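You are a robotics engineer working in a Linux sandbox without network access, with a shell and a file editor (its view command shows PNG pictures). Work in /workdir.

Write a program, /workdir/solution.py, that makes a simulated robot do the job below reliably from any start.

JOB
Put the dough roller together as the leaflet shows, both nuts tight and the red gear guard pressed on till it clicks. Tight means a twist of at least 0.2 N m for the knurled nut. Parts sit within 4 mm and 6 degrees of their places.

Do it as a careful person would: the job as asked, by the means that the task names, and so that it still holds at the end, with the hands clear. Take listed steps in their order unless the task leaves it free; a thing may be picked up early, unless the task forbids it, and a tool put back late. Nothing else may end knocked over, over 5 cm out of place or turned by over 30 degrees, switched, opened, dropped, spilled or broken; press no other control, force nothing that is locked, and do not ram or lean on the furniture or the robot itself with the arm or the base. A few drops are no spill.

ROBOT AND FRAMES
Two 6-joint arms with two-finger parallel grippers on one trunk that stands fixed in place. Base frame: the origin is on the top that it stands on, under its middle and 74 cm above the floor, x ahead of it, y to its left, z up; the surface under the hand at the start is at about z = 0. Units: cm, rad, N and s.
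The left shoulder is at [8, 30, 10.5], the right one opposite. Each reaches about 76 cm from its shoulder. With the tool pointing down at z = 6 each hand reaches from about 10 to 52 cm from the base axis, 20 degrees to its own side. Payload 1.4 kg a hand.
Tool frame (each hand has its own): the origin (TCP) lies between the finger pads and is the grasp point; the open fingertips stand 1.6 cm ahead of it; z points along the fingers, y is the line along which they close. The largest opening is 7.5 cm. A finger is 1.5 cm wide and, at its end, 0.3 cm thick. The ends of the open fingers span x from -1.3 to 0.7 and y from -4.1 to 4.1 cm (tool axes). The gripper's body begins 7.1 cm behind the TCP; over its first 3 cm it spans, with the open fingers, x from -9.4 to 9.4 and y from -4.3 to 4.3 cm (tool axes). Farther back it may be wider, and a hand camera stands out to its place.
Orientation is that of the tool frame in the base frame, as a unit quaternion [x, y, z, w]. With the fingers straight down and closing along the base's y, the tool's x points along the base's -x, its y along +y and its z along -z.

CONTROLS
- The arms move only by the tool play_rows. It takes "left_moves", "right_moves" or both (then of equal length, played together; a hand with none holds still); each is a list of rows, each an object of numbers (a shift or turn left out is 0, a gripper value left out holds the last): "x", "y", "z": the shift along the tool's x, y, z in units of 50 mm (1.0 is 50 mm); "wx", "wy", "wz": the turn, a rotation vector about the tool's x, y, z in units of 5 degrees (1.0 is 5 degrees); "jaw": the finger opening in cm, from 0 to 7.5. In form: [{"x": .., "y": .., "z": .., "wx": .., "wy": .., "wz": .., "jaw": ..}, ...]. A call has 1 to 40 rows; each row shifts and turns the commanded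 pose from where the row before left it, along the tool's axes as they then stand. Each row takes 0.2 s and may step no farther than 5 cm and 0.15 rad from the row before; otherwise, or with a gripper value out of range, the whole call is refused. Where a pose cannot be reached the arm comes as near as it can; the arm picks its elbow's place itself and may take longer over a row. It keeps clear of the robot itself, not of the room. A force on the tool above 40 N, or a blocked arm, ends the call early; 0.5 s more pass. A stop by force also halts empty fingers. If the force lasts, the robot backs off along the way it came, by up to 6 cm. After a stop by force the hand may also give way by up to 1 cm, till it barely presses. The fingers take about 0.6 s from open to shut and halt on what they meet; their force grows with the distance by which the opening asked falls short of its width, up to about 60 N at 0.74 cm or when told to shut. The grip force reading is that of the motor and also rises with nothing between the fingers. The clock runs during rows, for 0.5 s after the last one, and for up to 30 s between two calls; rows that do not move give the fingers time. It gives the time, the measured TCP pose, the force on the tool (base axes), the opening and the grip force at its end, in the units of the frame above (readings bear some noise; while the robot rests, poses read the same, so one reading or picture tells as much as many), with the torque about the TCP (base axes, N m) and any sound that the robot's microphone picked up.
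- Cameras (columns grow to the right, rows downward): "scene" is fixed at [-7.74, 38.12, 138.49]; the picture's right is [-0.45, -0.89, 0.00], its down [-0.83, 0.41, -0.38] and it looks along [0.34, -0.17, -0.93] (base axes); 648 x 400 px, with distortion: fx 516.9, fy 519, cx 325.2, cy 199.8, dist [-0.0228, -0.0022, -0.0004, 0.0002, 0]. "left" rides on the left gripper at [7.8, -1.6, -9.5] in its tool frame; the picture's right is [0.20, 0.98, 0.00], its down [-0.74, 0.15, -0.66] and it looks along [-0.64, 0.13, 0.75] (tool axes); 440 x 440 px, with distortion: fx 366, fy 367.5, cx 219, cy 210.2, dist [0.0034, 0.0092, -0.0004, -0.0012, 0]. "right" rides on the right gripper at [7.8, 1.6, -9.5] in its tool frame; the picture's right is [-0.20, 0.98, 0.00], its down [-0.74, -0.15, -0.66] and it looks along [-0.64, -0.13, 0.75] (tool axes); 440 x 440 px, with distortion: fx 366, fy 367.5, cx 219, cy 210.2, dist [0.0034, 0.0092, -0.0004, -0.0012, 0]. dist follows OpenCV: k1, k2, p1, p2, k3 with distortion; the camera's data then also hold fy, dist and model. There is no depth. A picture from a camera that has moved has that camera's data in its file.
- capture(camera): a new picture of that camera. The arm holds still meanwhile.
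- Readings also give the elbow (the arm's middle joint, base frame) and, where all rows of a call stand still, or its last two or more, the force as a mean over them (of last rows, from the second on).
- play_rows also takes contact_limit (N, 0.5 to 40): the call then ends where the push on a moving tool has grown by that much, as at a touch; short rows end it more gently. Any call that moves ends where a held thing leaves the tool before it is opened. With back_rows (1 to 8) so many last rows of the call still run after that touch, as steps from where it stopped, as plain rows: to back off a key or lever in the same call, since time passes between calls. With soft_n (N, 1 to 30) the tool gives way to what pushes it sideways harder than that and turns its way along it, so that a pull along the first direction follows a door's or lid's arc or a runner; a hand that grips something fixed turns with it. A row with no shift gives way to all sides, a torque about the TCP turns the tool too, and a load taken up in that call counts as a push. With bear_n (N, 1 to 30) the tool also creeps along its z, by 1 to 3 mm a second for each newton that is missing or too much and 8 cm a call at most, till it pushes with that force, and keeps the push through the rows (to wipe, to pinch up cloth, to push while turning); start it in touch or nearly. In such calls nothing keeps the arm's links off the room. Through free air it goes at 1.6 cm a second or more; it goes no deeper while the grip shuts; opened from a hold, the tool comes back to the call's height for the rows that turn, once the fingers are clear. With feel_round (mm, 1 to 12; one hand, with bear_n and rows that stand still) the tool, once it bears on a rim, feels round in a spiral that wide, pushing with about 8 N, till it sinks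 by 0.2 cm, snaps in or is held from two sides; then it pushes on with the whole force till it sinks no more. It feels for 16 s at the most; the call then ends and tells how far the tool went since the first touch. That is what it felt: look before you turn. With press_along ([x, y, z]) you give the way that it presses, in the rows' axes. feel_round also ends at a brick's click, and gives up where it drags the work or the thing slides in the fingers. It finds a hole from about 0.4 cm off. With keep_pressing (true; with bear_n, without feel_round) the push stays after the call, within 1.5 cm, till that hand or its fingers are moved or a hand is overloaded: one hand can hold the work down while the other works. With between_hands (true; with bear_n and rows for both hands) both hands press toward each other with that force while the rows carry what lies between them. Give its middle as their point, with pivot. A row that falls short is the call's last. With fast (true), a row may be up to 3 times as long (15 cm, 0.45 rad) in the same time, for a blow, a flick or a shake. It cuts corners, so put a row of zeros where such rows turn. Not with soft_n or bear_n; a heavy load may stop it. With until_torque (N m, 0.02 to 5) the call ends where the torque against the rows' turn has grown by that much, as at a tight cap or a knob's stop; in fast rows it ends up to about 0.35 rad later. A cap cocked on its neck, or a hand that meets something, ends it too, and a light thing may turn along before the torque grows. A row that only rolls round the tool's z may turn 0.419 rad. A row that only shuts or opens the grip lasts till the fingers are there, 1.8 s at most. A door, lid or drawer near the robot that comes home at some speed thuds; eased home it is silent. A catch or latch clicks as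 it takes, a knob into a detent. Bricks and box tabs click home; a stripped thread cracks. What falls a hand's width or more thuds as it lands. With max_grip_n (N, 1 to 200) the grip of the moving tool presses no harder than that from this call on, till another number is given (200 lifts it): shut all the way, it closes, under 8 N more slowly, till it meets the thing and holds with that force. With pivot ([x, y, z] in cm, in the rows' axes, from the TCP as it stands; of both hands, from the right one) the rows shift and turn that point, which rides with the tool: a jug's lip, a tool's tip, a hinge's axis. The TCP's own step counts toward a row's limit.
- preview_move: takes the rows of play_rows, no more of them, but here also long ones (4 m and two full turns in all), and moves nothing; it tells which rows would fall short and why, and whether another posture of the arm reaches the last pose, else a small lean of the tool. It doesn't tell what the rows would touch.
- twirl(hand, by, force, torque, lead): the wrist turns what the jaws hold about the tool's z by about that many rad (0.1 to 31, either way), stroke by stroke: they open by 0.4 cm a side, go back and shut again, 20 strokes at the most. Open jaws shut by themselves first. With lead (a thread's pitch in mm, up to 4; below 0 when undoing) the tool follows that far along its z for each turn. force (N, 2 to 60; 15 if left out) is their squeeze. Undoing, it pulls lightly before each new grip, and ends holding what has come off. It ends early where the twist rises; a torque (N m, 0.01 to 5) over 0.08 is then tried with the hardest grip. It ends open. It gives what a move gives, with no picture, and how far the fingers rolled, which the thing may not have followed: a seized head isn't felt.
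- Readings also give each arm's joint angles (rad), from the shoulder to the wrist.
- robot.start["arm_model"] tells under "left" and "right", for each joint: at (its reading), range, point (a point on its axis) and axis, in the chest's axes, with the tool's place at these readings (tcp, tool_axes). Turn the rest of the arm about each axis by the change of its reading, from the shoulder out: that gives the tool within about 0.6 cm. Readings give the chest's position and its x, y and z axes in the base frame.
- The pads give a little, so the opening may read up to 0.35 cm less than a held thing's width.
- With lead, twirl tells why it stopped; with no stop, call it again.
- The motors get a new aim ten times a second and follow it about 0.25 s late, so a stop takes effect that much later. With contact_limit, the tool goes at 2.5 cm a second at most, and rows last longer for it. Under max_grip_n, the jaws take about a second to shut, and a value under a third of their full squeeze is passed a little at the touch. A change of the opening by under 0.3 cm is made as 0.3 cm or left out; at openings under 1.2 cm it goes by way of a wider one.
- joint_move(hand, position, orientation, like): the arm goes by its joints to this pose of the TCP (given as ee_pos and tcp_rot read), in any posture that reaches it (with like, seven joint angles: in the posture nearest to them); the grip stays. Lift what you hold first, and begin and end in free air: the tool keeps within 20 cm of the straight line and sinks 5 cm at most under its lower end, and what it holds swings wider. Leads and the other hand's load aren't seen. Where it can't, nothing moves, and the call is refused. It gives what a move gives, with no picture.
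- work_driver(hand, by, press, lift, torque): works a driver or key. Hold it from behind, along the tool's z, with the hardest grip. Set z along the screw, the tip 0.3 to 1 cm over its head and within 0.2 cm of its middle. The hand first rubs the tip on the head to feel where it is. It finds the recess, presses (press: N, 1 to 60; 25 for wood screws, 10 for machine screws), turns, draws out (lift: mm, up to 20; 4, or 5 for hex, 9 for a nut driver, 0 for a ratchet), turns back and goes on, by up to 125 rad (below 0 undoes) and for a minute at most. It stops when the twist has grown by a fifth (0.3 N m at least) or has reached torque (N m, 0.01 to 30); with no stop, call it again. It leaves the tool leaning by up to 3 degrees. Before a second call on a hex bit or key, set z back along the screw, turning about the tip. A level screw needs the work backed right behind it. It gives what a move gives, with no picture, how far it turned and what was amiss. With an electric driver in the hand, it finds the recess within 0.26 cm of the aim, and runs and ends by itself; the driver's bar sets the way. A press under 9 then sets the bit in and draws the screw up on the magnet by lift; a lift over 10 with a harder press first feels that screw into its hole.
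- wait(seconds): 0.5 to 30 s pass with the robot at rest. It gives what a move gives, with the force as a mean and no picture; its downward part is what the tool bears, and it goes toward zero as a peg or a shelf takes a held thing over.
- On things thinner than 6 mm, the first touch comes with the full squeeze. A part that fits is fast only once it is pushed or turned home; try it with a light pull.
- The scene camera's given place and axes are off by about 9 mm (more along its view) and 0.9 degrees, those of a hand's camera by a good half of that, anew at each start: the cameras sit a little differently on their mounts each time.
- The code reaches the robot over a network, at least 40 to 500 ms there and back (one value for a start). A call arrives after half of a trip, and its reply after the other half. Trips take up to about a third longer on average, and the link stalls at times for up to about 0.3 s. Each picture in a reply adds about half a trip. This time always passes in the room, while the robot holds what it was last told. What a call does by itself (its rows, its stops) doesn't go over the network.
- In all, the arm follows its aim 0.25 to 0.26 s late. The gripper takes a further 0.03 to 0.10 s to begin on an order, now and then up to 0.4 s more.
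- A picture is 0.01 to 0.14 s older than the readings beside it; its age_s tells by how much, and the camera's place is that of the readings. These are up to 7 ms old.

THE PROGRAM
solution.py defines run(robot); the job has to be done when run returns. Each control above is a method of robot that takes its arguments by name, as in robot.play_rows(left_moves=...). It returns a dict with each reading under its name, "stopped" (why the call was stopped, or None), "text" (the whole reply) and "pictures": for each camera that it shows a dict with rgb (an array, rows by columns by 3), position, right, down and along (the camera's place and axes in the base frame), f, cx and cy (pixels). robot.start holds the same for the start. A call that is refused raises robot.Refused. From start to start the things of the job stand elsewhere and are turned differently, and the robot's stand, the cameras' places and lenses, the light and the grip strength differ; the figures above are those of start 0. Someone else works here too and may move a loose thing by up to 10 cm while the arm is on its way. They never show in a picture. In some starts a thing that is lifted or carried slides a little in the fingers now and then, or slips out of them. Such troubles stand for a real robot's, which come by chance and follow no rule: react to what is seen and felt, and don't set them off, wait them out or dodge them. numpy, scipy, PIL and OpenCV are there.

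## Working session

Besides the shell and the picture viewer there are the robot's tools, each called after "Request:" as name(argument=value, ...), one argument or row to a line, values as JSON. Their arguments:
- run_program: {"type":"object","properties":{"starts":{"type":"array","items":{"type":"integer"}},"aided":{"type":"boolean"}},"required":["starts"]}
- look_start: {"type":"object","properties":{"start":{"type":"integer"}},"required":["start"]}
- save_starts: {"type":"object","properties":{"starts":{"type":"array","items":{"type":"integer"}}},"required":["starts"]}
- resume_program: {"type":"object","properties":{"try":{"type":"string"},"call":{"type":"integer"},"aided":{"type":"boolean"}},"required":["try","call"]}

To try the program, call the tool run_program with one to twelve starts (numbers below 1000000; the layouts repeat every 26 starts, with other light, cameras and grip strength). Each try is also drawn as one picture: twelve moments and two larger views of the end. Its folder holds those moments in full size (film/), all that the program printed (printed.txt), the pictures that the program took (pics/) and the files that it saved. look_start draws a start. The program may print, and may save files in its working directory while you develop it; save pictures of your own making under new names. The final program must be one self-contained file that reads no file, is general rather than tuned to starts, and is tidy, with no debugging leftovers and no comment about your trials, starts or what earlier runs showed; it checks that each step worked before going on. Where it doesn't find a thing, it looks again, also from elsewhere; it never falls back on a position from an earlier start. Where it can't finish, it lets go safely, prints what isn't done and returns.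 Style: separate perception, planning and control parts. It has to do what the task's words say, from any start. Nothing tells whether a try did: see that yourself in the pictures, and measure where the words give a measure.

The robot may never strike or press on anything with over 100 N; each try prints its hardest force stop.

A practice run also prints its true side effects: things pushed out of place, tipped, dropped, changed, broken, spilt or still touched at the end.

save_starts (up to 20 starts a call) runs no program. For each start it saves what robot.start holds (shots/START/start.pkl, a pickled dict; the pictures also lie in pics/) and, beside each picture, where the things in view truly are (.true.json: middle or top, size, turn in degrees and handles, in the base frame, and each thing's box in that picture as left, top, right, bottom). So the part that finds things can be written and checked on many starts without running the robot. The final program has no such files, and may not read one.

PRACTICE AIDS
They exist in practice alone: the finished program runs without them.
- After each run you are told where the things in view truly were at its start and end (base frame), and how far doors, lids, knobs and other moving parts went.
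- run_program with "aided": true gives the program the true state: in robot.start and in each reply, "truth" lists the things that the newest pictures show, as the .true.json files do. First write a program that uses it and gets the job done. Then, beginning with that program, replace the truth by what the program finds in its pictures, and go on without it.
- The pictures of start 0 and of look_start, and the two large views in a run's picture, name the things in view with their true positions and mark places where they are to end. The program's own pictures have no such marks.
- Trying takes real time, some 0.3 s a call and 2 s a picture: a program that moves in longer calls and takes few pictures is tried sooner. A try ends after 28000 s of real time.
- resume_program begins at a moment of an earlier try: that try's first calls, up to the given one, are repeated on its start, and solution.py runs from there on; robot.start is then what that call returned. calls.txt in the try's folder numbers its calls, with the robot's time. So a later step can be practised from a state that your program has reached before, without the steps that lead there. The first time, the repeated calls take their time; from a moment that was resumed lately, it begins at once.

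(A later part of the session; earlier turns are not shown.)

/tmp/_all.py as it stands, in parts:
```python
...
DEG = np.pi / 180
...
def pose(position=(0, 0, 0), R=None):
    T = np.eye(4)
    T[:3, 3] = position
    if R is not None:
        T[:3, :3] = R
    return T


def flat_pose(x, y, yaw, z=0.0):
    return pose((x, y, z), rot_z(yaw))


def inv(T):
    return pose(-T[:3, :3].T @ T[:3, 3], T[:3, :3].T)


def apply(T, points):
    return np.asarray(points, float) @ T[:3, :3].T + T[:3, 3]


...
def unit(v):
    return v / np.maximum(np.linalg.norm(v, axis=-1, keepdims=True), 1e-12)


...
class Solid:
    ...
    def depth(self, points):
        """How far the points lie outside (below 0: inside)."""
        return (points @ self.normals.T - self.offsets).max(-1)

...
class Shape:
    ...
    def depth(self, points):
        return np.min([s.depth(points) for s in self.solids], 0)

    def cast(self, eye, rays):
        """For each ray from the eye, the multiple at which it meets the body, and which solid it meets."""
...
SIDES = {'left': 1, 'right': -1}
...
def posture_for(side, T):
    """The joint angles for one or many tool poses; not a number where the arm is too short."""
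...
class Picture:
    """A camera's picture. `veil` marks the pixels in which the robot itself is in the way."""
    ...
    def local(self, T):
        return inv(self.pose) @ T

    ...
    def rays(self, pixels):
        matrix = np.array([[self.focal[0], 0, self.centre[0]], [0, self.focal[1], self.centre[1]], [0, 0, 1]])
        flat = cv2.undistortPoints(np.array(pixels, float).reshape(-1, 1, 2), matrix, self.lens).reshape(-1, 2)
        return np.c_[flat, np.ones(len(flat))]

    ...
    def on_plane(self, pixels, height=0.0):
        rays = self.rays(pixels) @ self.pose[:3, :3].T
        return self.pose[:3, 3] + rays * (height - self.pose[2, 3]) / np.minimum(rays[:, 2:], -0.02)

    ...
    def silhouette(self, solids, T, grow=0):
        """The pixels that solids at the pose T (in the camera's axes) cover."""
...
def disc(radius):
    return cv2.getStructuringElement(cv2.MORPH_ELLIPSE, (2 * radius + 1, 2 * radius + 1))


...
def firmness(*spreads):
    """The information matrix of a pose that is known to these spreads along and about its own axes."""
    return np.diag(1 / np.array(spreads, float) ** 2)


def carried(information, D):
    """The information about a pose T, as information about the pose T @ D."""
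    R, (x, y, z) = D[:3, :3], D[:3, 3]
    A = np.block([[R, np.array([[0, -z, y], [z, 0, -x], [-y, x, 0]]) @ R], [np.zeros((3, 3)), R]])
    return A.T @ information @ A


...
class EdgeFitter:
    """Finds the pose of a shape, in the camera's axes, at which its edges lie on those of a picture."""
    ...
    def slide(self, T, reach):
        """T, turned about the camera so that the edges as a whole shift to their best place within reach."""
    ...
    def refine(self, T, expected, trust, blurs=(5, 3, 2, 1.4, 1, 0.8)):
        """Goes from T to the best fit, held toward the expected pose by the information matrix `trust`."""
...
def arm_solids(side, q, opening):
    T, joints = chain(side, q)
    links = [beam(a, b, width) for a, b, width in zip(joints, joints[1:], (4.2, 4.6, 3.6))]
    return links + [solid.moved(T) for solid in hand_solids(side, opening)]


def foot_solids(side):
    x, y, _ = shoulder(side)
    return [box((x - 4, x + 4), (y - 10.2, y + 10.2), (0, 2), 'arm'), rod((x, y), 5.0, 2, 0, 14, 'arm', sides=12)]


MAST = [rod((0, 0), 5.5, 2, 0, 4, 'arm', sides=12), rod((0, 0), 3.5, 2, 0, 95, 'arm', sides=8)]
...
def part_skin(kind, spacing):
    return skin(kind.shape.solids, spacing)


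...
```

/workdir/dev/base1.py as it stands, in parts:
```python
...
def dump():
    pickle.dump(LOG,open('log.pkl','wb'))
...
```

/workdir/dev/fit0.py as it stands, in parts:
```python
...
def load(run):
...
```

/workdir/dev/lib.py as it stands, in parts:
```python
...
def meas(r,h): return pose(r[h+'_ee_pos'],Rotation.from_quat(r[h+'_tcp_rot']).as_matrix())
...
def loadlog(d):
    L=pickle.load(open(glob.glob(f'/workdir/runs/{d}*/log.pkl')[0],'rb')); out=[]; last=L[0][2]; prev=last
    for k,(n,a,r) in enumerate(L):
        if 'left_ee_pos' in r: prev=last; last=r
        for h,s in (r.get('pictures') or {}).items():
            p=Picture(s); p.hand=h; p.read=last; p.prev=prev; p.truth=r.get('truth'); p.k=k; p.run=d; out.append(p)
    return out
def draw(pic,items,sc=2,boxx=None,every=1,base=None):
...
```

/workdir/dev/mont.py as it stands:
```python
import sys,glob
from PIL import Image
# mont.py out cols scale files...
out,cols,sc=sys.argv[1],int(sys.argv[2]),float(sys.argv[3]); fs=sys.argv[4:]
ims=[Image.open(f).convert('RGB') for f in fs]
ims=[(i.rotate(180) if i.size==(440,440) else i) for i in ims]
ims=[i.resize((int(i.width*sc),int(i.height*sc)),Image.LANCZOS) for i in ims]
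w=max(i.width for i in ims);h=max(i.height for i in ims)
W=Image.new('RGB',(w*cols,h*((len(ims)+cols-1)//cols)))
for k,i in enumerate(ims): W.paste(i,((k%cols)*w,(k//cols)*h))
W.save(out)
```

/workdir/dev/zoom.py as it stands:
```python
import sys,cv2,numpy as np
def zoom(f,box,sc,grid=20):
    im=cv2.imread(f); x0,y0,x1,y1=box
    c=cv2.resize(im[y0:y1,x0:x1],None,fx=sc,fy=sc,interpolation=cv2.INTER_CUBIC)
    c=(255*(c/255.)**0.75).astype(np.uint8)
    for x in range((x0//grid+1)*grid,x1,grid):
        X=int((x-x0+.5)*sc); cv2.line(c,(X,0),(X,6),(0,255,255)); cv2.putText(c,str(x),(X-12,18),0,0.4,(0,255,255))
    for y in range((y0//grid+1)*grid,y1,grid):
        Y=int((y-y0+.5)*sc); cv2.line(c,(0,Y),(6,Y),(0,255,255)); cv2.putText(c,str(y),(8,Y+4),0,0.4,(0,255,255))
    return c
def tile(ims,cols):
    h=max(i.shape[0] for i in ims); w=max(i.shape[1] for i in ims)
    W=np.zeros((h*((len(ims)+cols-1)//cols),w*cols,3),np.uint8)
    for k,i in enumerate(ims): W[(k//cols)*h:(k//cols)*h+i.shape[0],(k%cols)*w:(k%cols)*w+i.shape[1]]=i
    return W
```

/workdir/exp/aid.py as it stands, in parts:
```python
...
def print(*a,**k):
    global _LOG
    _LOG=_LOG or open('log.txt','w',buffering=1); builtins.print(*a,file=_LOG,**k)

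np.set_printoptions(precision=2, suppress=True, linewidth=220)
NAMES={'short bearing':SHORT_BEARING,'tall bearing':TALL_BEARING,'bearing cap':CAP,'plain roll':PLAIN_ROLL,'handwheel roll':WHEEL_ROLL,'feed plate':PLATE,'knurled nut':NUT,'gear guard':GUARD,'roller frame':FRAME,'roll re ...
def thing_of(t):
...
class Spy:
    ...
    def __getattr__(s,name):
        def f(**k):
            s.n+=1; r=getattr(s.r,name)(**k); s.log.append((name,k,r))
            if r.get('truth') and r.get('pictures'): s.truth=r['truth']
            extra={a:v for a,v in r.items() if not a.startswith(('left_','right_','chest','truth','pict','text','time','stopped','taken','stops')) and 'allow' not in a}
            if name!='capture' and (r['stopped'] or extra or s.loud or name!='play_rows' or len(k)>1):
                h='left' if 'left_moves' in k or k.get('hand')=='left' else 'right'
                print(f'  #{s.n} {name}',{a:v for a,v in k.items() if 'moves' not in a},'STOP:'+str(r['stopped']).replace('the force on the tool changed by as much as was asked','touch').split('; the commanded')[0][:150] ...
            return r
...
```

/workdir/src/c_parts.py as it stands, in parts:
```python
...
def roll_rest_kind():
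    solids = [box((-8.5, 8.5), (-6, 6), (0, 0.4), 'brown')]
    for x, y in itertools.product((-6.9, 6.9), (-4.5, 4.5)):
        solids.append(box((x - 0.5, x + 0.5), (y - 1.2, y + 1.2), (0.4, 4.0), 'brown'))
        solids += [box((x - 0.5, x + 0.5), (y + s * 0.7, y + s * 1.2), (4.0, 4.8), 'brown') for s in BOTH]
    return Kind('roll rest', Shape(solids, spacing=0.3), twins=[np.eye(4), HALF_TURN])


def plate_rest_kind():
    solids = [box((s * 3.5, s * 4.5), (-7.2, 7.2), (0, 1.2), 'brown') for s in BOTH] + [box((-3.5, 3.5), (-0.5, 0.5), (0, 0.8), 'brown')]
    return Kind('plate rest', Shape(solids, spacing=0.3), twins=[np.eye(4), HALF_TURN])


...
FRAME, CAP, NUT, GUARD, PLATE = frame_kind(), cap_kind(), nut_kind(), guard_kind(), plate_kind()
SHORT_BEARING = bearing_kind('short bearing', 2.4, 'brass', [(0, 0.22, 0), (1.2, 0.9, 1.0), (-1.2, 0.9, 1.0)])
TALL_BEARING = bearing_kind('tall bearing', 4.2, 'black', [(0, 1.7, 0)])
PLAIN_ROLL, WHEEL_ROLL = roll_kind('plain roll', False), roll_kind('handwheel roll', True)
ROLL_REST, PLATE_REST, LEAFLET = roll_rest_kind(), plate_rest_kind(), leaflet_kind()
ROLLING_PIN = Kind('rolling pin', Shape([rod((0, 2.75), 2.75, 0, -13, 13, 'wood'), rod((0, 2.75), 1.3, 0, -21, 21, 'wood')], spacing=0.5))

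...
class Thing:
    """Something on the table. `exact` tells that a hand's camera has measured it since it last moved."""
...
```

View /tmp/m.png

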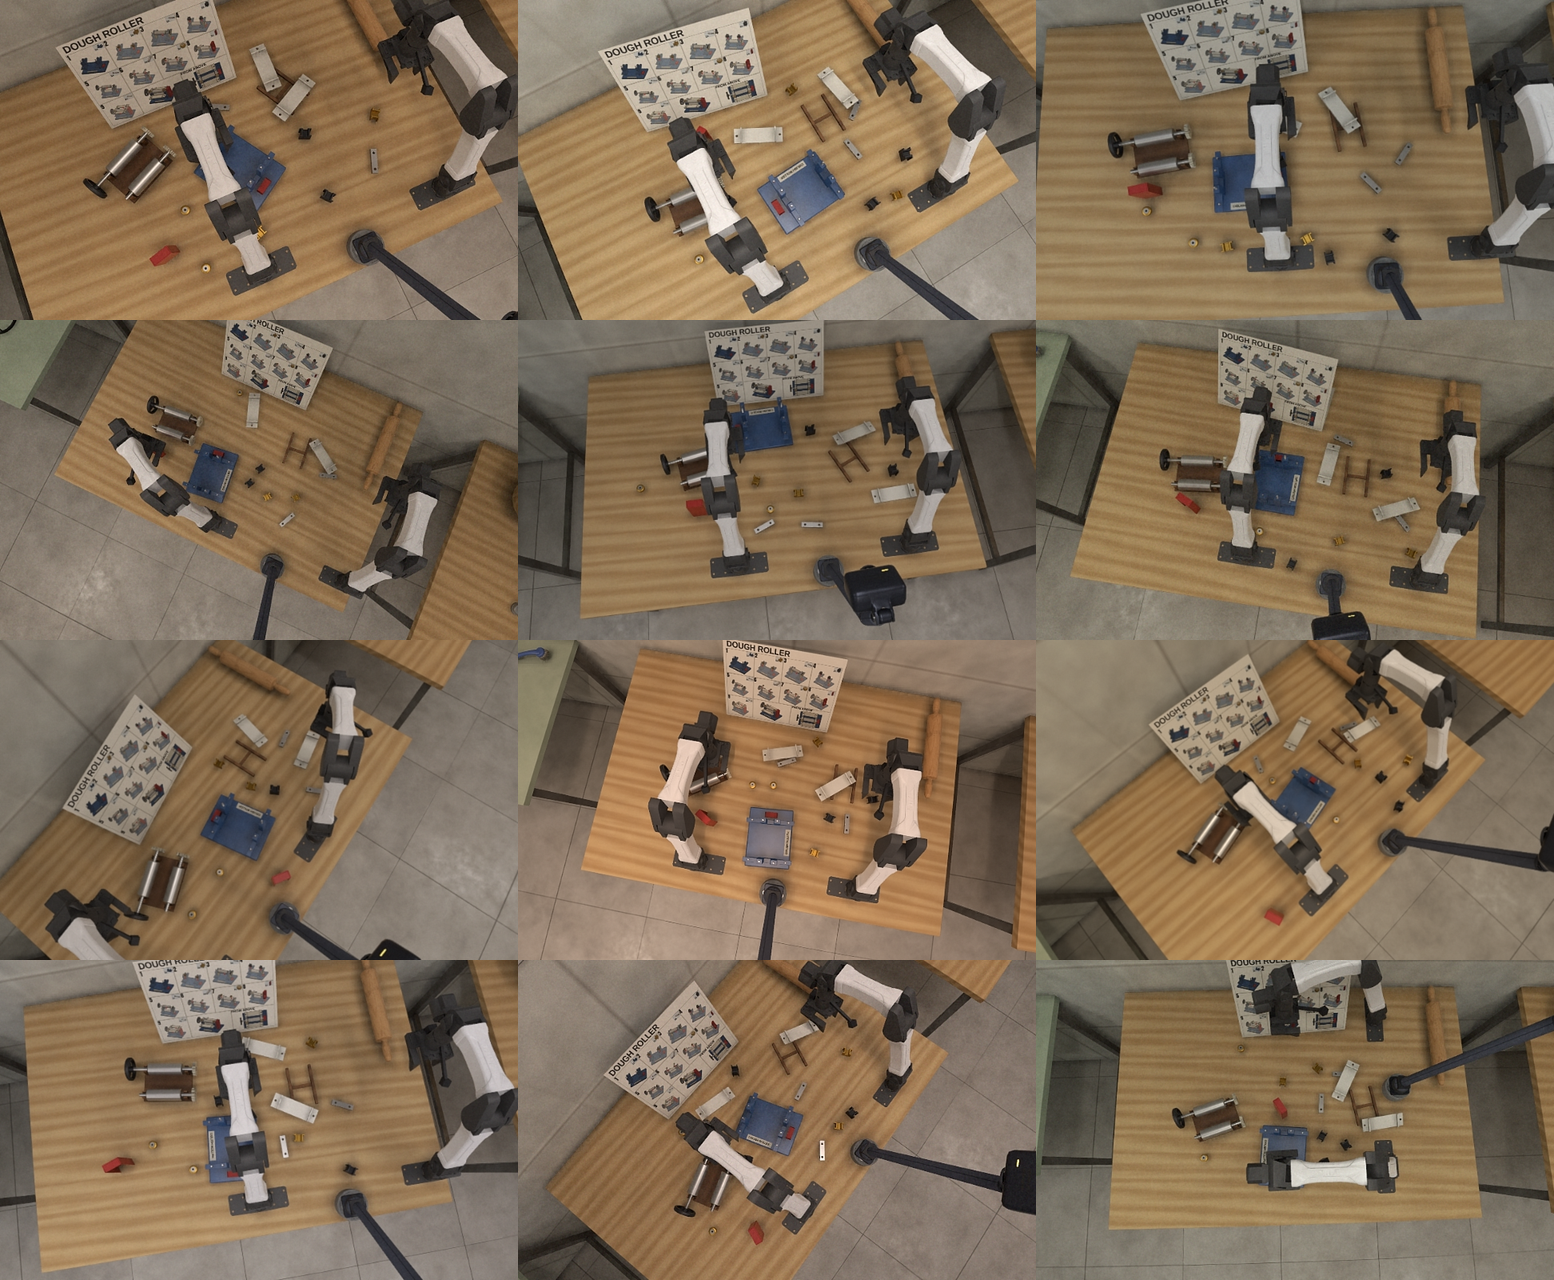

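```bash
cd /workdir && cat > dev/sv.py <<'E'
from lib import *
NAMES={'short bearing':SHORT_BEARING,'tall bearing':TALL_BEARING,'bearing cap':CAP,'plain roll':PLAIN_ROLL,'handwheel roll':WHEEL_ROLL,'feed plate':PLATE,'knurled nut':NUT,'gear guard':GUARD,'roller frame':FRAME,'roll rest':ROLL_REST,'plate rest':PLATE_REST,'rolling pin':ROLLING_PIN}
def thing_of(t):
    k=NAMES[t['name']]; T=flat_pose(*t['centre'][:2],t['yaw']*DEG,t['centre'][2])
    off={FRAME:(-1.25,0,-6.9),PLAIN_ROLL:(-.85,0,0),WHEEL_ROLL:(1.4,0,0)}.get(k,(0,0,-t['size'][2]/2))
    th=Thing(k,T@pose(off)); th.tilt=t['tilt']; return th
def shot(s):
    st=pickle.load(open(f'/workdir/shots/{s}/start.pkl','rb')); p=Picture(st['pictures']['scene']); p.read=st
    p.truth=json.load(open(f'/workdir/shots/{s}/pics/000_scene.true.json'))['things']; p.run=f's{s}'; p.layout=s%26; return p
def all_truth(layout):
    out=[]
    for s in (layout,layout+26):
        for f in glob.glob(f'/workdir/shots/{s}/pics/*.true.json'):
            for t in json.load(open(f))['things']:
                if not any(u['name']==t['name'] and np.linalg.norm(np.subtract(u['centre'],t['centre']))<1 for u in out): out.append(t)
    return out
def robot_solids(r): return [x for h in SIDES for x in arm_solids(h,posture_for(h,meas(r,h)),r[h+'_opening'])]
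E
cat > dev/s1.py <<'E'
from sv import *
import collections
for L in range(26):
    T=all_truth(L); c=collections.Counter(t['name'] for t in T)
    miss=[f'{n}:{c[n]}' for n,k in NAMES.items() if c[n]!=k.count]
    print(L,'missing',miss,'other',[n for n in c if n not in NAMES],'tilted',[(t['name'],t['centre'][2],t['tilt']) for t in T if t['tilt'] or (t['name']=='feed plate' and t['centre'][2]>1)])
print([(t['name'],t['size'],t['centre']) for t in all_truth(0) if t['name'] in('rolling pin','roll rest','plate rest')])
E
python dev/s1.py
```

```text
0 missing ['rolling pin:0'] other [] tilted [('plain roll', 4.6, 11), ('handwheel roll', 4.6, 11)]
1 missing ['plate rest:0'] other [] tilted [('plain roll', 4.6, 11), ('handwheel roll', 4.6, 11), ('feed plate', 2.1, 0), ('feed plate', 1.8, 8)]
2 missing [] other [] tilted [('plain roll', 4.6, 11), ('handwheel roll', 4.6, 11), ('feed plate', 1.5, 4)]
3 missing ['roll rest:0'] other [] tilted [('plain roll', 4.6, 11), ('handwheel roll', 4.6, 11), ('feed plate', 2.0, 13)]
4 missing ['knurled nut:1'] other [] tilted [('plain roll', 4.6, 11), ('handwheel roll', 4.6, 11), ('feed plate', 1.6, 17)]
5 missing ['rolling pin:0'] other [] tilted [('plain roll', 4.6, 11), ('handwheel roll', 4.6, 11), ('feed plate', 1.6, 17)]
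6 missing ['roll rest:0'] other [] tilted [('plain roll', 4.6, 11), ('handwheel roll', 4.6, 11), ('feed plate', 1.7, 21)]
7 missing ['rolling pin:0'] other [] tilted [('plain roll', 4.6, 11), ('handwheel roll', 4.6, 11)]
8 missing ['rolling pin:0'] other [] tilted [('plain roll', 4.6, 11), ('handwheel roll', 4.6, 11), ('feed plate', 1.5, 14), ('feed plate', 2.1, 0)]
9 missing ['rolling pin:0'] other [] tilted [('plain roll', 4.6, 11), ('handwheel roll', 4.6, 11), ('feed plate', 1.8, 21)]
10 missing ['rolling pin:0'] other [] tilted [('plain roll', 4.6, 11), ('handwheel roll', 4.6, 11)]
11 missing ['roll rest:0'] other [] tilted [('plain roll', 4.6, 11), ('handwheel roll', 4.6, 11), ('feed plate', 2.0, 11)]
12 missing ['rolling pin:0'] other [] tilted [('plain roll', 4.6, 11), ('handwheel roll', 4.6, 11), ('feed plate', 1.7, 6)]
13 missing ['roll rest:0'] other ['leaflet'] tilted [('plain roll', 4.6, 11), ('handwheel roll', 4.6, 11)]
14 missing ['tall bearing:1', 'rolling pin:0'] other ['leaflet'] tilted [('plain roll', 4.6, 11), ('handwheel roll', 4.6, 11), ('feed plate', 1.6, 5), ('feed plate', 2.1, 8)]
15 missing ['plate rest:0'] other [] tilted [('plain roll', 4.6, 11), ('handwheel roll', 4.6, 11), ('feed plate', 2.1, 10)]
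16 missing ['rolling pin:0'] other [] tilted [('plain roll', 4.6, 11), ('handwheel roll', 4.6, 11), ('feed plate', 2.1, 0)]
17 missing ['roll rest:0'] other [] tilted [('plain roll', 4.6, 11), ('handwheel roll', 4.6, 11)]
18 missing ['rolling pin:0'] other [] tilted [('plain roll', 4.6, 11), ('handwheel roll', 4.6, 11), ('feed plate', 2.0, 10), ('feed plate', 1.7, 6)]
19 missing ['plate rest:0', 'rolling pin:0'] other ['leaflet'] tilted [('plain roll', 4.6, 11), ('handwheel roll', 4.6, 11), ('feed plate', 1.8, 24), ('feed plate', 1.9, 7)]
20 missing ['knurled nut:1', 'rolling pin:0'] other [] tilted [('plain roll', 4.6, 11), ('handwheel roll', 4.6, 11), ('feed plate', 1.5, 15), ('feed plate', 1.6, 5)]
21 missing ['bearing cap:1'] other [] tilted [('plain roll', 4.6, 11), ('handwheel roll', 4.6, 11), ('feed plate', 2.1, 0), ('feed plate', 1.7, 6)]
22 missing ['rolling pin:0'] other [] tilted [('plain roll', 4.6, 11), ('handwheel roll', 4.6, 11)]
23 missing ['tall bearing:1', 'rolling pin:0'] other ['leaflet'] tilted [('plain roll', 4.6, 11), ('handwheel roll', 4.6, 11)]
24 missing ['gear guard:0'] other [] tilted [('plain roll', 4.6, 11), ('handwheel roll', 4.6, 11), ('feed plate', 1.7, 5)]
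25 missing ['plate rest:0'] other [] tilted [('plain roll', 4.6, 11), ('handwheel roll', 4.6, 11)]
[('roll rest', [17.0, 12.0, 4.8], [49.0, 41.1, 2.4]), ('plate rest', [9.0, 14.4, 1.2], [48.4, -10.3, 0.6])]
```

```bash
cd /workdir && cat > dev/s2.py <<'E'
from sv import *
for L in (13,14,19,23): print([t for t in all_truth(L) if t['name']=='leaflet'])
print([t for t in all_truth(2) if t['name']=='rolling pin'])
# what lies under plates
for L in range(26):
    T=[thing_of(t) for t in all_truth(L) if t['name'] in NAMES]; out=[]
    for p in T:
        if p.kind is PLATE:
            for o in T:
                if o is not p:
                    pts=apply(inv(p.pose)@o.pose,part_skin(o.kind,.4)); u=(abs(pts[:,0])<8)&(abs(pts[:,1])<2.5)
                    if u.any(): out.append((o.kind.name,round(u.mean(),2),p.tilt))
    print(L,[(a,float(b),c) for a,b,c in out])
E
python dev/s2.py;  python dev/mont.py /tmp/m.png 2 1.2 $(for s in 14 20 21 23 24 30; do ls shots/$s/pics/*scene.png; done)
```

```text
[{'name': 'leaflet', 'centre': [76.4, 33.6, 13.3], 'size': [42.0, 19.3, 26.5], 'yaw': -87.0, 'tilt': 0, 'foot_top_z': [0.0, 26.5], 'box': [157, 28, 314, 170]}]
[{'name': 'leaflet', 'centre': [76.0, -6.9, 13.3], 'size': [42.0, 19.3, 26.5], 'yaw': -93.0, 'tilt': 0, 'foot_top_z': [0.0, 26.5], 'box': [224, 26, 382, 120]}]
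[{'name': 'leaflet', 'centre': [40.0, -33.8, 13.3], 'size': [42.0, 19.3, 26.5], 'yaw': -176.0, 'tilt': 0, 'foot_top_z': [0.0, 26.5], 'box': [237, -7, 394, 97]}]
[{'name': 'leaflet', 'centre': [76.5, -10.8, 13.3], 'size': [42.0, 19.3, 26.5], 'yaw': -88.0, 'tilt': 0, 'foot_top_z': [0.0, 26.5], 'box': [122, 0, 292, 152]}]
[{'name': 'rolling pin', 'centre': [66.6, -43.0, 2.8], 'size': [42.0, 5.5, 5.5], 'yaw': 0.0, 'tilt': 0, 'foot_top_z': [0.0, 5.5], 'handles': [[49.6, -43.0, 2.8], [83.6, -43.0, 2.8]], 'box': [409, -5, 469, 60]}]
0 []
1 []
2 [('cap', 0.07, 4)]
3 [('plate rest', 0.18, 13)]
4 [('cap', 0.02, 17), ('plate rest', 0.01, 17)]
5 [('plate rest', 0.03, 17)]
6 [('cap', 0.18, 21)]
7 []
8 [('cap', 0.02, 14), ('plate rest', 0.31, 0)]
9 [('plate rest', 0.09, 21)]
10 []
11 [('plate rest', 0.08, 11)]
12 [('plate rest', 0.1, 6)]
13 []
14 [('plate rest', 0.08, 5), ('plate rest', 0.24, 8)]
15 []
16 [('plate rest', 0.39, 0)]
17 []
18 [('plate rest', 0.24, 10), ('plate rest', 0.04, 6)]
19 [('cap', 0.52, 7)]
20 [('plate rest', 0.01, 15), ('plate rest', 0.1, 5)]
21 [('plate rest', 0.18, 6)]
22 []
23 []
24 [('plate rest', 0.15, 5)]
25 []
```

View /tmp/m.png

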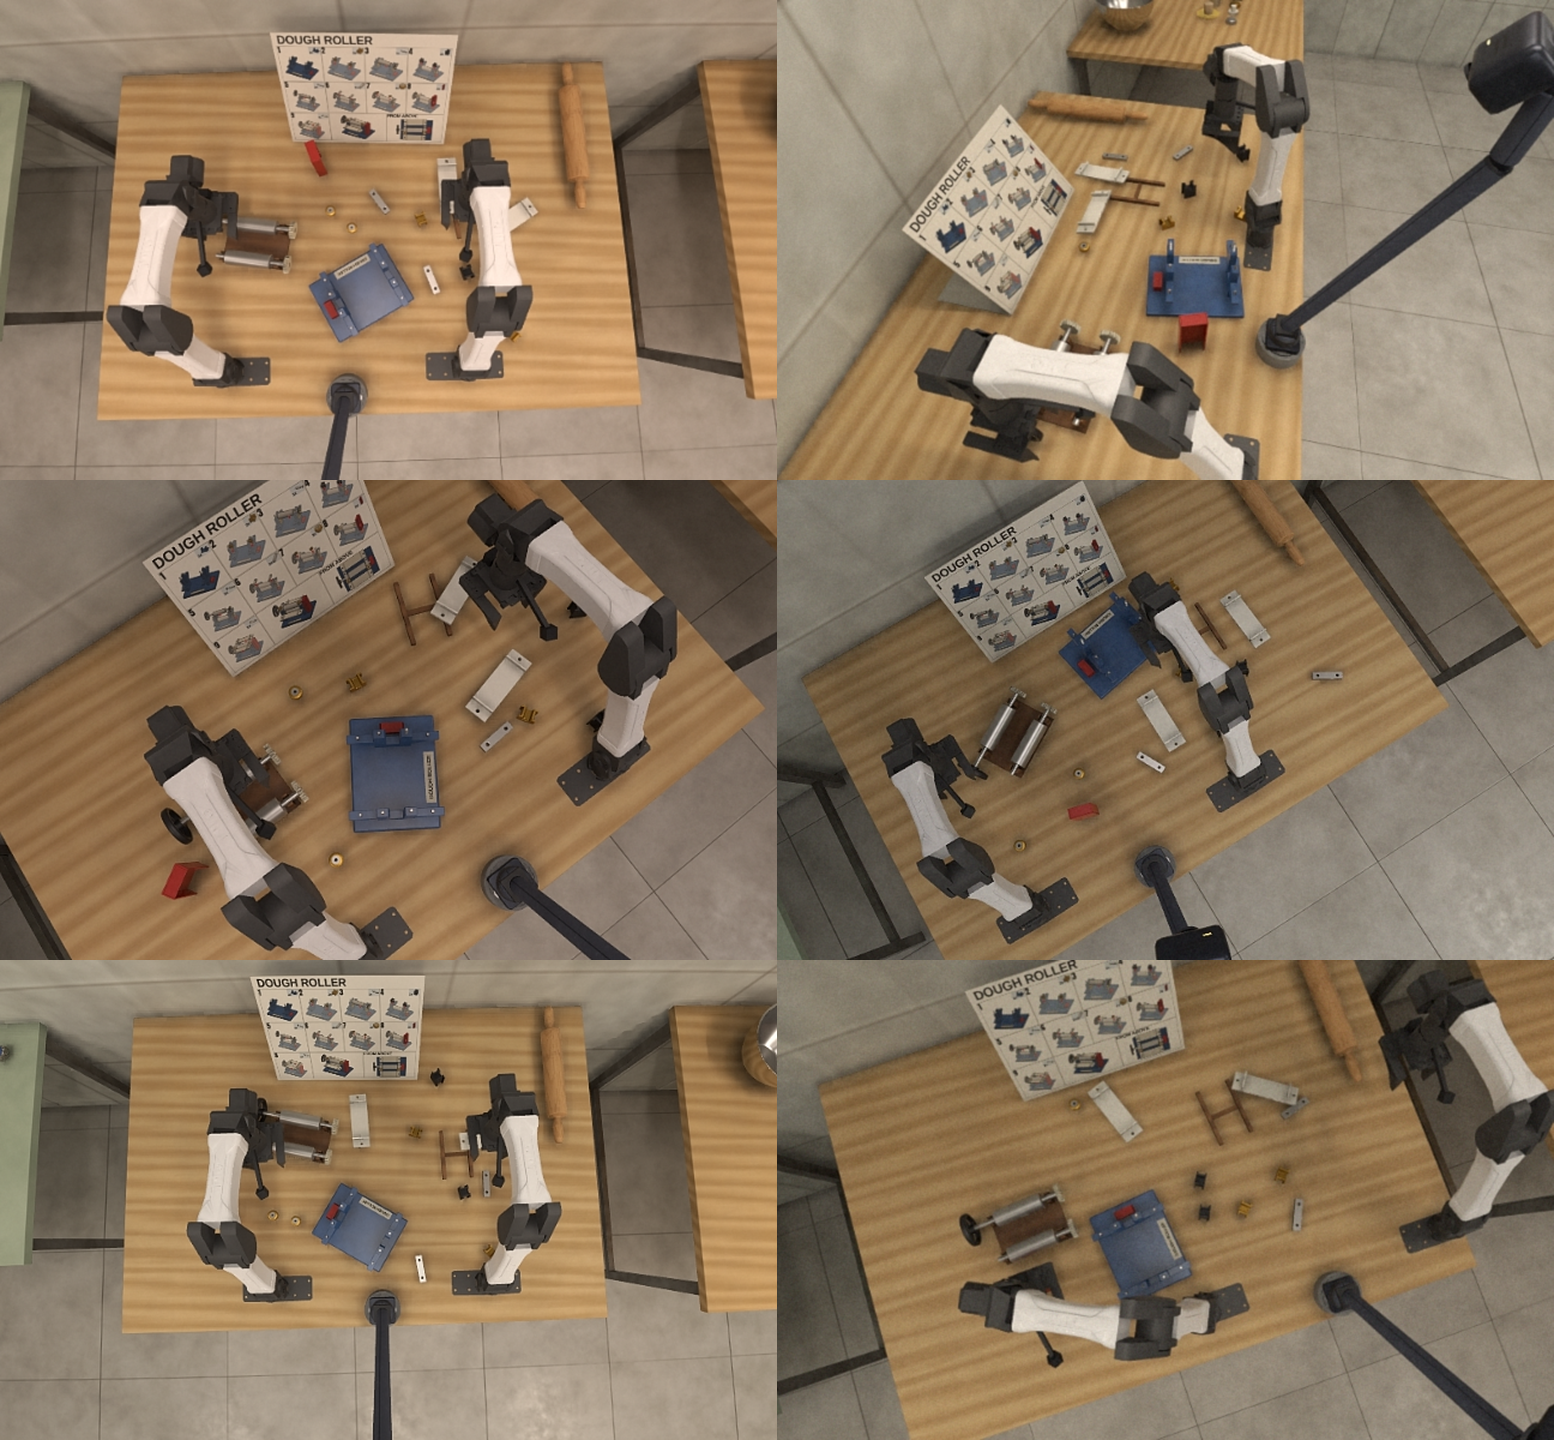

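```bash
cd /workdir && cat >> dev/sv.py <<'E'
class Compound:
    """edge points of several shapes, in base axes"""
    def __init__(s,things):
        s.things=things; s.points=np.vstack([apply(t.pose,t.kind.shape.points) for t in things]); s.tangents=np.vstack([t.kind.shape.tangents@t.pose[:3,:3].T for t in things])
    def seen_from(s,eye):
        out=[];o=0
        for t in s.things: out.append(o+t.kind.shape.seen_from(apply(inv(t.pose),eye))); o+=len(t.kind.shape.points)
        return np.concatenate(out)[::2]
def register_truth(p,things):
    p.veil=p.silhouette(robot_solids(p.read)+MAST,inv(p.pose),4)
    f=EdgeFitter(p,Compound([t for t in things if t.kind not in(ROLLING_PIN,) and (not t.tilt or t.kind.round_about==0)]))
    T=inv(p.pose); trust=carried(firmness(.6,.6,1.,.012,.012,.012),T)/4
    fit=f.refine(f.slide(T,20),T,trust,(3,2,1.4,1,0.8)); p.given=p.pose; p.pose=inv(fit.pose); return fit
E
cat > dev/s3.py <<'E'
from sv import *
P=[shot(s) for s in range(40)]
for s in (28,33,35,38,42,49,50,57):
    for p in loadlog(f'011_start{s}'):
        if p.hand=='scene' and p.k: p.layout=s%26; P.append(p)
out=[]
for p in P:
    th=[thing_of(t) for t in all_truth(p.layout) if t['name'] in NAMES]
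    fit=register_truth(p,th); c=apply(p.pose@inv(p.given),[30,0,0])-[30,0,0]
    print(p.run,f'{fit.support:.2f}',c.round(1),end=' | ')
    out.append(dict(rgb=p.rgb,shot=dict(f=p.focal[0],fy=p.focal[1],cx=p.centre[0],cy=p.centre[1],dist=p.lens,position=p.given[:3,3],right=p.given[:3,0],down=p.given[:3,1],along=p.given[:3,2],rgb=p.rgb),true=p.pose,read={k:v for k,v in p.read.items() if k.startswith(('left','right'))},run=p.run,layout=p.layout))
pickle.dump(out,open('/workdir/dev/scenes.pkl','wb'))
ims=[]
for p in P[1:40:10]:
    th=[thing_of(t) for t in all_truth(p.layout) if t['name'] in NAMES]
    im=draw(p,[(t.kind.shape,p.local(t.pose)) for t in th],1.3,every=4); v=cv2.resize(p.veil,im.shape[1::-1]); im[v>0]=im[v>0]*.6+[80,0,0]; ims.append(im)
cv2.imwrite('/tmp/m.png',tile(ims,2))
E
python dev/s3.py
```

```text
s0 0.49 [-1.4 -0.2  1.2] | s1 0.55 [-0.2 -0.4  1.1] | s2 0.49 [ 0.  -0.8  0.4] | s3 0.48 [1.8 1.2 0. ] | s4 0.44 [-1.8 -0.7  2.3] | s5 0.47 [ 0.   1.9 -0.1] | s6 0.49 [0.8 0.6 1.2] | s7 0.48 [1.5 0.7 0.9] | s8 0.49 [ 1.7  0.1 -0.5] | s9 0.49 [2.6 0.2 1.5] | s10 0.47 [ 0.1 -0.3 -0.1] | s11 0.50 [0.6 0.2 1.4] | s12 0.49 [-1.2  1.6 -0.3] | s13 0.52 [ 1.6 -0.3 -0.1] | s14 0.47 [ 0.3  0.5 -0. ] | s15 0.47 [ 1.5 -0.3  0.5] | s16 0.49 [-2.1  0.  -0.6] | s17 0.50 [-1.8  0.4  1. ] | s18 0.45 [ 1.4 -0.7  0.3] | s19 0.44 [-1.1 -1.5  0.4] | s20 0.47 [ 0.6 -1.1  0.5] | s21 0.56 [-1.   0.8 -0.9] | s22 0.49 [-1.2  0.1  0.3] | s23 0.49 [-2.7  3.7  1.7] | s24 0.49 [ 2.  -1.8  2.3] | s25 0.48 [ 1.2 -1.4  1.8] | s26 0.51 [-0.2  0.4 -0.2] | s27 0.52 [-2.8 -0.2 -0.7] | s28 0.46 [ 0.8 -2.   1.7] | s29 0.50 [ 1.6  0.3 -0.2] | s30 0.43 [ 0.1  0.8 -0.4] | s31 0.50 [0.3 0.6 1.7] | s32 0.48 [ 1.9 -2.1  0.3] | s33 0.48 [-0.9 -1.2  0.1] | s34 0.49 [-1.5 -1.   1.6] | s35 0.49 [-0.2  2.   0.5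] | s36 0.49 [-1.4  0.5 -1.2] | s37 0.45 [ 1.9 -3.5 -0.5] | s38 0.49 [-1.8 -1.   0.3] | s39 0.52 [-2.4 -0.8  0.8] | 011_start28 0.48 [ 0.8 -1.9  1.8] | 011_start28 0.48 [ 0.8 -2.   1.8] | 011_start28 0.48 [ 0.8 -2.   1.8] | 011_start33 0.46 [-0.9 -1.2  0.1] | 011_start33 0.50 [-0.9 -1.2  0.2] | 011_start33 0.49 [-0.9 -1.2  0.1] | 011_start35 0.50 [-0.2  2.   0.5] | 011_start35 0.51 [-0.2  2.   0.5] | 011_start35 0.54 [-0.2  2.   0.4] | 011_start38 0.45 [-1.8 -1.   0.3] | 011_start38 0.47 [-1.8 -1.   0.2] | 011_start38 0.46 [-1.8 -1.   0.3] | 011_start42 0.48 [ 0.9 -2.3  1. ] | 011_start42 0.46 [ 0.9 -2.3  0.8] | 011_start42 0.48 [ 0.9 -2.3  1. ] | 011_start49 0.53 [-0.   0.3  0.2] | 011_start49 0.51 [-0.1  0.3  0.2] | 011_start49 0.52 [-0.   0.3  0.1] | 011_start50 0.48 [-2.1 -0.7  1.1] | 011_start50 0.46 [-2.1 -0.7  1. ] | 011_start50 0.48 [-2.1 -0.7  1.1] | 011_start57 0.47 [ 1.2  0.7 -0.5] | 011_start57 0.46 [ 1.3  0.6 -0.6] | 011_start57 0.47 [ 1.2  0.7 -0.5] | 
```

View /tmp/m.png

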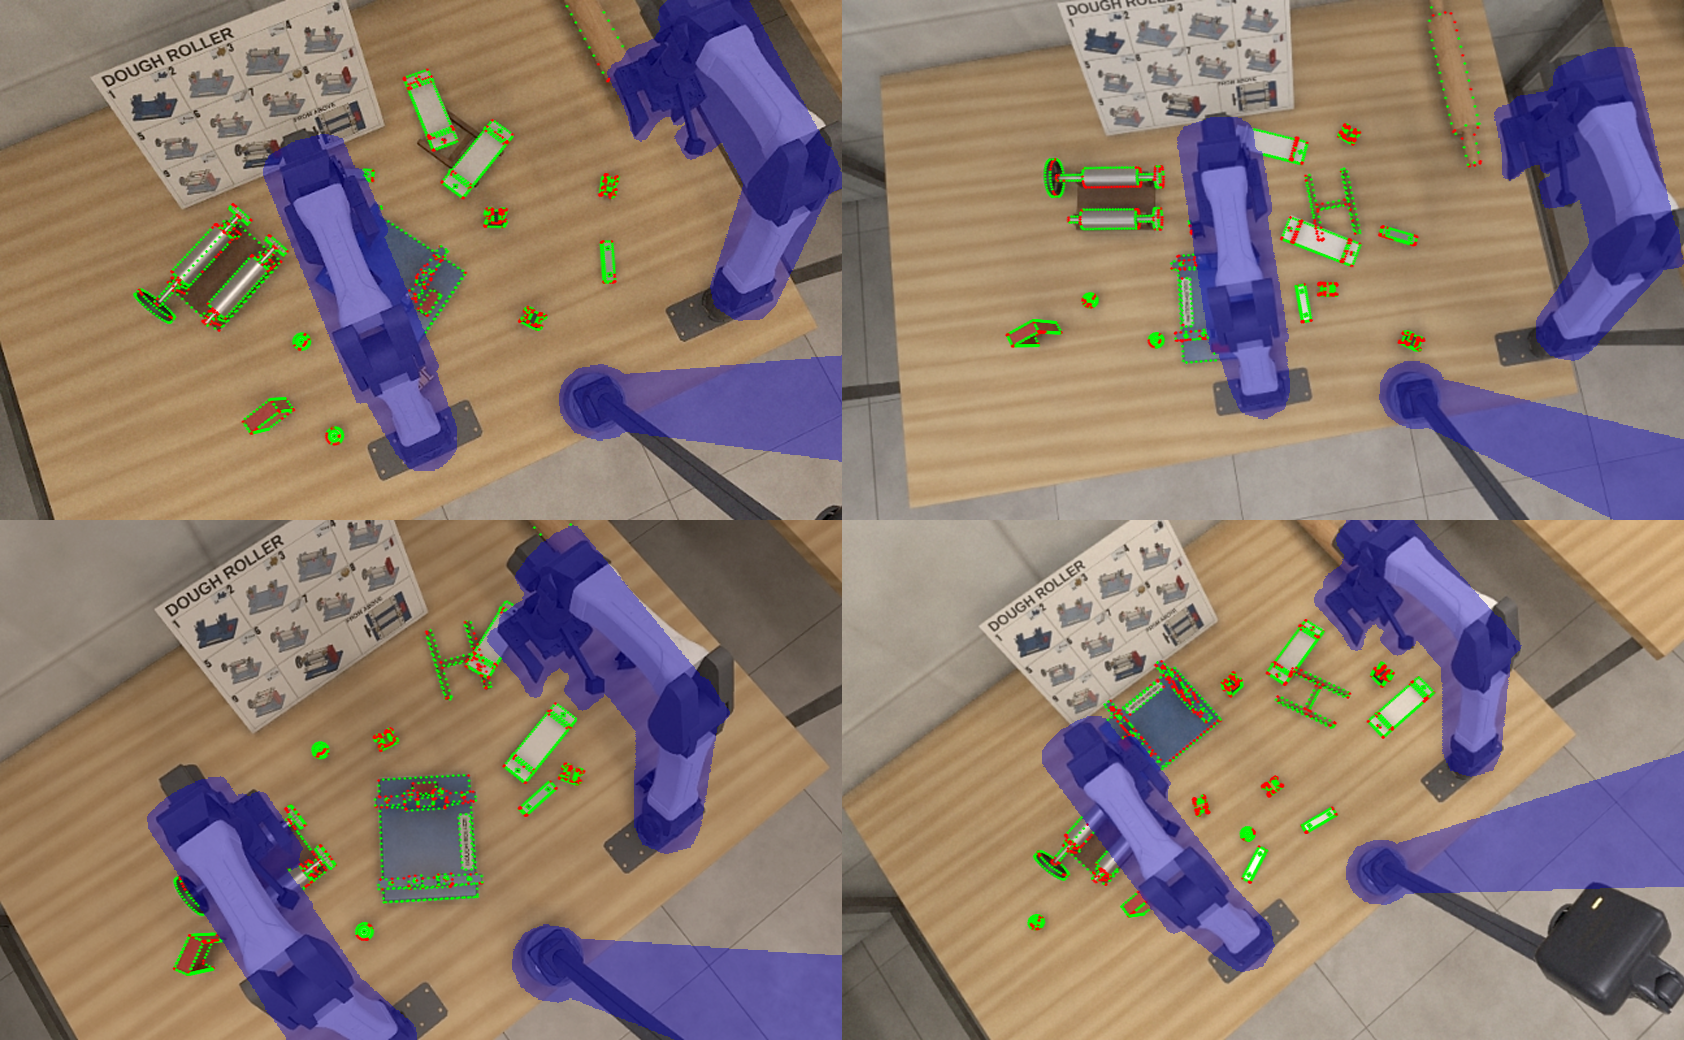

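```bash
cd /workdir && cat >> dev/sv.py <<'E'
def scenes():
    P=[]
    for d in pickle.load(open('/workdir/dev/scenes.pkl','rb')):
        p=Picture(d['shot']); p.shot=d['shot']; p.given=p.pose; p.true=d['true']; p.read=d['read']; p.run=d['run']; p.layout=d['layout']
        p.things=[thing_of(t) for t in all_truth(p.layout) if t['name'] in NAMES]; P.append(p)
    return P
E
cat > dev/s4.py <<'E'
from sv import *
P=scenes()
for p in P: p.pose=p.true
N=[]
for s,a in ((1,np.array([775,520])/1.3),(11,np.array([668,520])/1.3),(31,np.array([718,442])/1.3),(20,np.array([726,157])/1.2),(14,np.array([329,480])/1.2)):
    p=P[s]; r=p.rays([a])[0]@p.pose[:3,:3].T; n=unit(np.cross(r,np.array([0,0,4])-p.pose[:3,3])); N.append(n)
u=np.linalg.svd(np.array(N))[2][-1]; u*=np.sign(u[2]); print('mast dir',u,np.array(N)@u)
p=P[20]
for px in ((726,157),(745,60)):
    r=unit(p.rays([np.array(px)/1.2])[0]@p.pose[:3,:3].T); e=p.pose[:3,3]; print(px,e+r*(-e[1]/r[1]))
# colours
def paint_map(p,things):
    H,W=p.rgb.shape[:2]; lab=np.full((H,W),'',dtype=object); depth=np.full((H,W),np.inf)
    for t in things:
        if getattr(t,'tilt',0) and t.kind is PLATE: name='skip'
        else: name=None
        T=p.local(t.pose); m=p.silhouette(t.kind.shape.solids,T,1); r,c=np.nonzero(m)
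        if not len(r): continue
        L=inv(T); d,w=t.kind.shape.cast(L[:3,3],p.rays(np.c_[c,r])@L[:3,:3].T); ok=d<depth[r,c]
        depth[r[ok],c[ok]]=d[ok]; lab[r[ok],c[ok]]=[name or t.kind.name+':'+t.kind.shape.solids[k].paint for k in w[ok]]
    return lab
F={}
for p in P[:40]+P[41::3]:
    lab=paint_map(p,p.things); veil=p.silhouette(robot_solids(p.read)+MAST+foot_solids('left')+foot_solids('right'),inv(p.pose),12)
    l=np.log(cv2.GaussianBlur(p.rgb.astype(np.float32),(0,0),.6)+4); H,W=veil.shape
    g=p.on_plane(np.stack(np.meshgrid(np.arange(W),np.arange(H)),-1).reshape(-1,2)).reshape(H,W,3)
    tint=np.stack([l.mean(-1),l[...,0]-l[...,2],l[...,1]-(l[...,0]+l[...,2])/2],-1)
    near=(g[...,0]>5)&(g[...,0]<55)&(abs(g[...,1])<45)&(veil==0); ref=np.median(tint[near],0)
    things=cv2.dilate((lab!='').astype(np.uint8),disc(2))
    wood=((abs(tint[...,1]-ref[1])<.25)&(veil==0)&(things==0)).astype(np.float32)
    B=lambda a:cv2.GaussianBlur(a,(0,0),10)
    f=tint-(B(tint*wood[...,None])+1e-3*ref)/(B(wood)[...,None]+1e-3); print(ref.round(2),end=' ')
    if p.layout!=19: F.setdefault('table',[]).append(f[near&(things==0)][::10])
    for n in set(lab.ravel())-{'','skip'}:
        m=(lab==n)&(veil==0); F.setdefault(n,[]).append(f[m])
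F={k:np.vstack(v) for k,v in F.items()}; pickle.dump(F,open('/tmp/F.pkl','wb')); print()
ims=[]
for k in sorted(F):
    f=F[k]; print(f'{k:24s}{len(f):7d}',f.mean(0).round(2),f.std(0).round(2))
    if len(f)<900: continue
    row=[]
    for j,(lo,hi) in ((0,(-1.8,1.2)),(2,(-.6,.4))):
        h=np.histogram2d(f[:,j],f[:,1],(60,70),((lo,hi),(-1.8,1.0)))[0][::-1]; h=cv2.resize((255*(h/h.max())**.4).astype(np.uint8),None,fx=3,fy=2,interpolation=0); h=cv2.applyColorMap(h,cv2.COLORMAP_INFERNO)
        cv2.drawMarker(h,(int(1.8/2.8*210),int(hi/(hi-lo)*120)),(0,255,0),0,8); row.append(h)
    im=np.vstack(row); cv2.putText(im,k,(2,12),0,.42,(255,255,255)); ims.append(np.pad(im,((1,1),(1,1),(0,0)),constant_values=128))
cv2.imwrite('/tmp/m.png',tile(ims,6))
E
python dev/s4.py
```

```text
mast dir [-0.283  0.005  0.959] [-0.023  0.007  0.009  0.007  0.   ]
(726, 157) [-15.986   0.     55.561]
(745, 60) [-11.562   0.     67.183]
[4.63 0.62 0.08] [4.69 0.66 0.07] [4.88 0.55 0.07] [4.67 0.52 0.08] [4.62 0.61 0.06] [4.63 0.57 0.06] [4.61 0.6  0.08] [4.58 0.59 0.06] [4.79 0.72 0.05] [4.79 0.6  0.08] [4.67 0.7  0.09] [4.75 0.54 0.05] [4.7  0.62 0.05] [4.85 0.66 0.1 ] [4.89 0.65 0.06] [4.76 0.58 0.08] [4.55 0.6  0.04] [4.73 0.65 0.07] [4.57 0.59 0.08] [4.64 0.58 0.09] [4.87 0.62 0.09] [4.63 0.63 0.05] [4.67 0.61 0.07] [4.6  0.57 0.07] [4.79 0.6  0.08] [4.63 0.67 0.07] [4.67 0.59 0.09] [4.67 0.54 0.07] [4.69 0.59 0.08] [4.7  0.65 0.09] [4.7  0.62 0.08] [4.85 0.61 0.07] [4.39 0.7  0.07] [4.69 0.59 0.07] [4.69 0.51 0.08] [4.69 0.58 0.08] [4.69 0.72 0.08] [4.65 0.57 0.08] [4.55 0.63 0.09] [4.71 0.72 0.07] [4.69 0.6  0.08] [4.7  0.59 0.07] [4.72 0.58 0.08] [4.54 0.63 0.09] [4.8  0.6  0.07] [4.77 0.64 0.09] [4.82 0.52 0.07] [4.67 0.65 0.08] 
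cap:steel                 14268 [ 0.08 -0.38 -0.06] [0.26 0.11 0.01]
frame:blue               151173 [-0.3  -0.91 -0.11] [0.22 0.22 0.03]
frame:red                  3832 [-0.58  0.23 -0.46] [0.15 0.25 0.06]
frame:steel                1434 [-0.02 -0.73 -0.1 ] [0.23 0.11 0.02]
guard:red                 14606 [-0.48  0.53 -0.34] [0.25 0.2  0.14]
handwheel roll:black       9848 [-1.07 -0.21 -0.05] [0.34 0.22 0.04]
handwheel roll:steel      28115 [ 0.12 -0.41 -0.06] [0.4  0.12 0.02]
handwheel roll:white       2562 [ 0.13 -0.28 -0.02] [0.17 0.08 0.01]
nut:brass                  4047 [-0.16  0.19  0.07] [0.21 0.15 0.04]
nut:steel                  1948 [ 0.03 -0.24 -0.03] [0.22 0.11 0.03]
plain roll:steel          23809 [ 0.17 -0.39 -0.05] [0.38 0.13 0.02]
plain roll:white           2360 [ 0.12 -0.28 -0.02] [0.19 0.08 0.01]
plate rest:brown          17040 [-0.51  0.15 -0.03] [0.17 0.1  0.02]
plate:white               41274 [ 0.38 -0.44 -0.05] [0.14 0.05 0.01]
roll rest:brown           35080 [-0.68  0.09 -0.06] [0.18 0.11 0.03]
rolling pin:wood          30563 [ 0.06  0.12 -0.01] [0.12 0.06 0.01]
short bearing:brass        7775 [-0.46  0.54  0.18] [0.28 0.27 0.09]
table                    107097 [-0. -0. -0.] [0.07 0.04 0.01]
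tall bearing:black         9943 [-0.97 -0.21 -0.05] [0.3  0.21 0.04]
```

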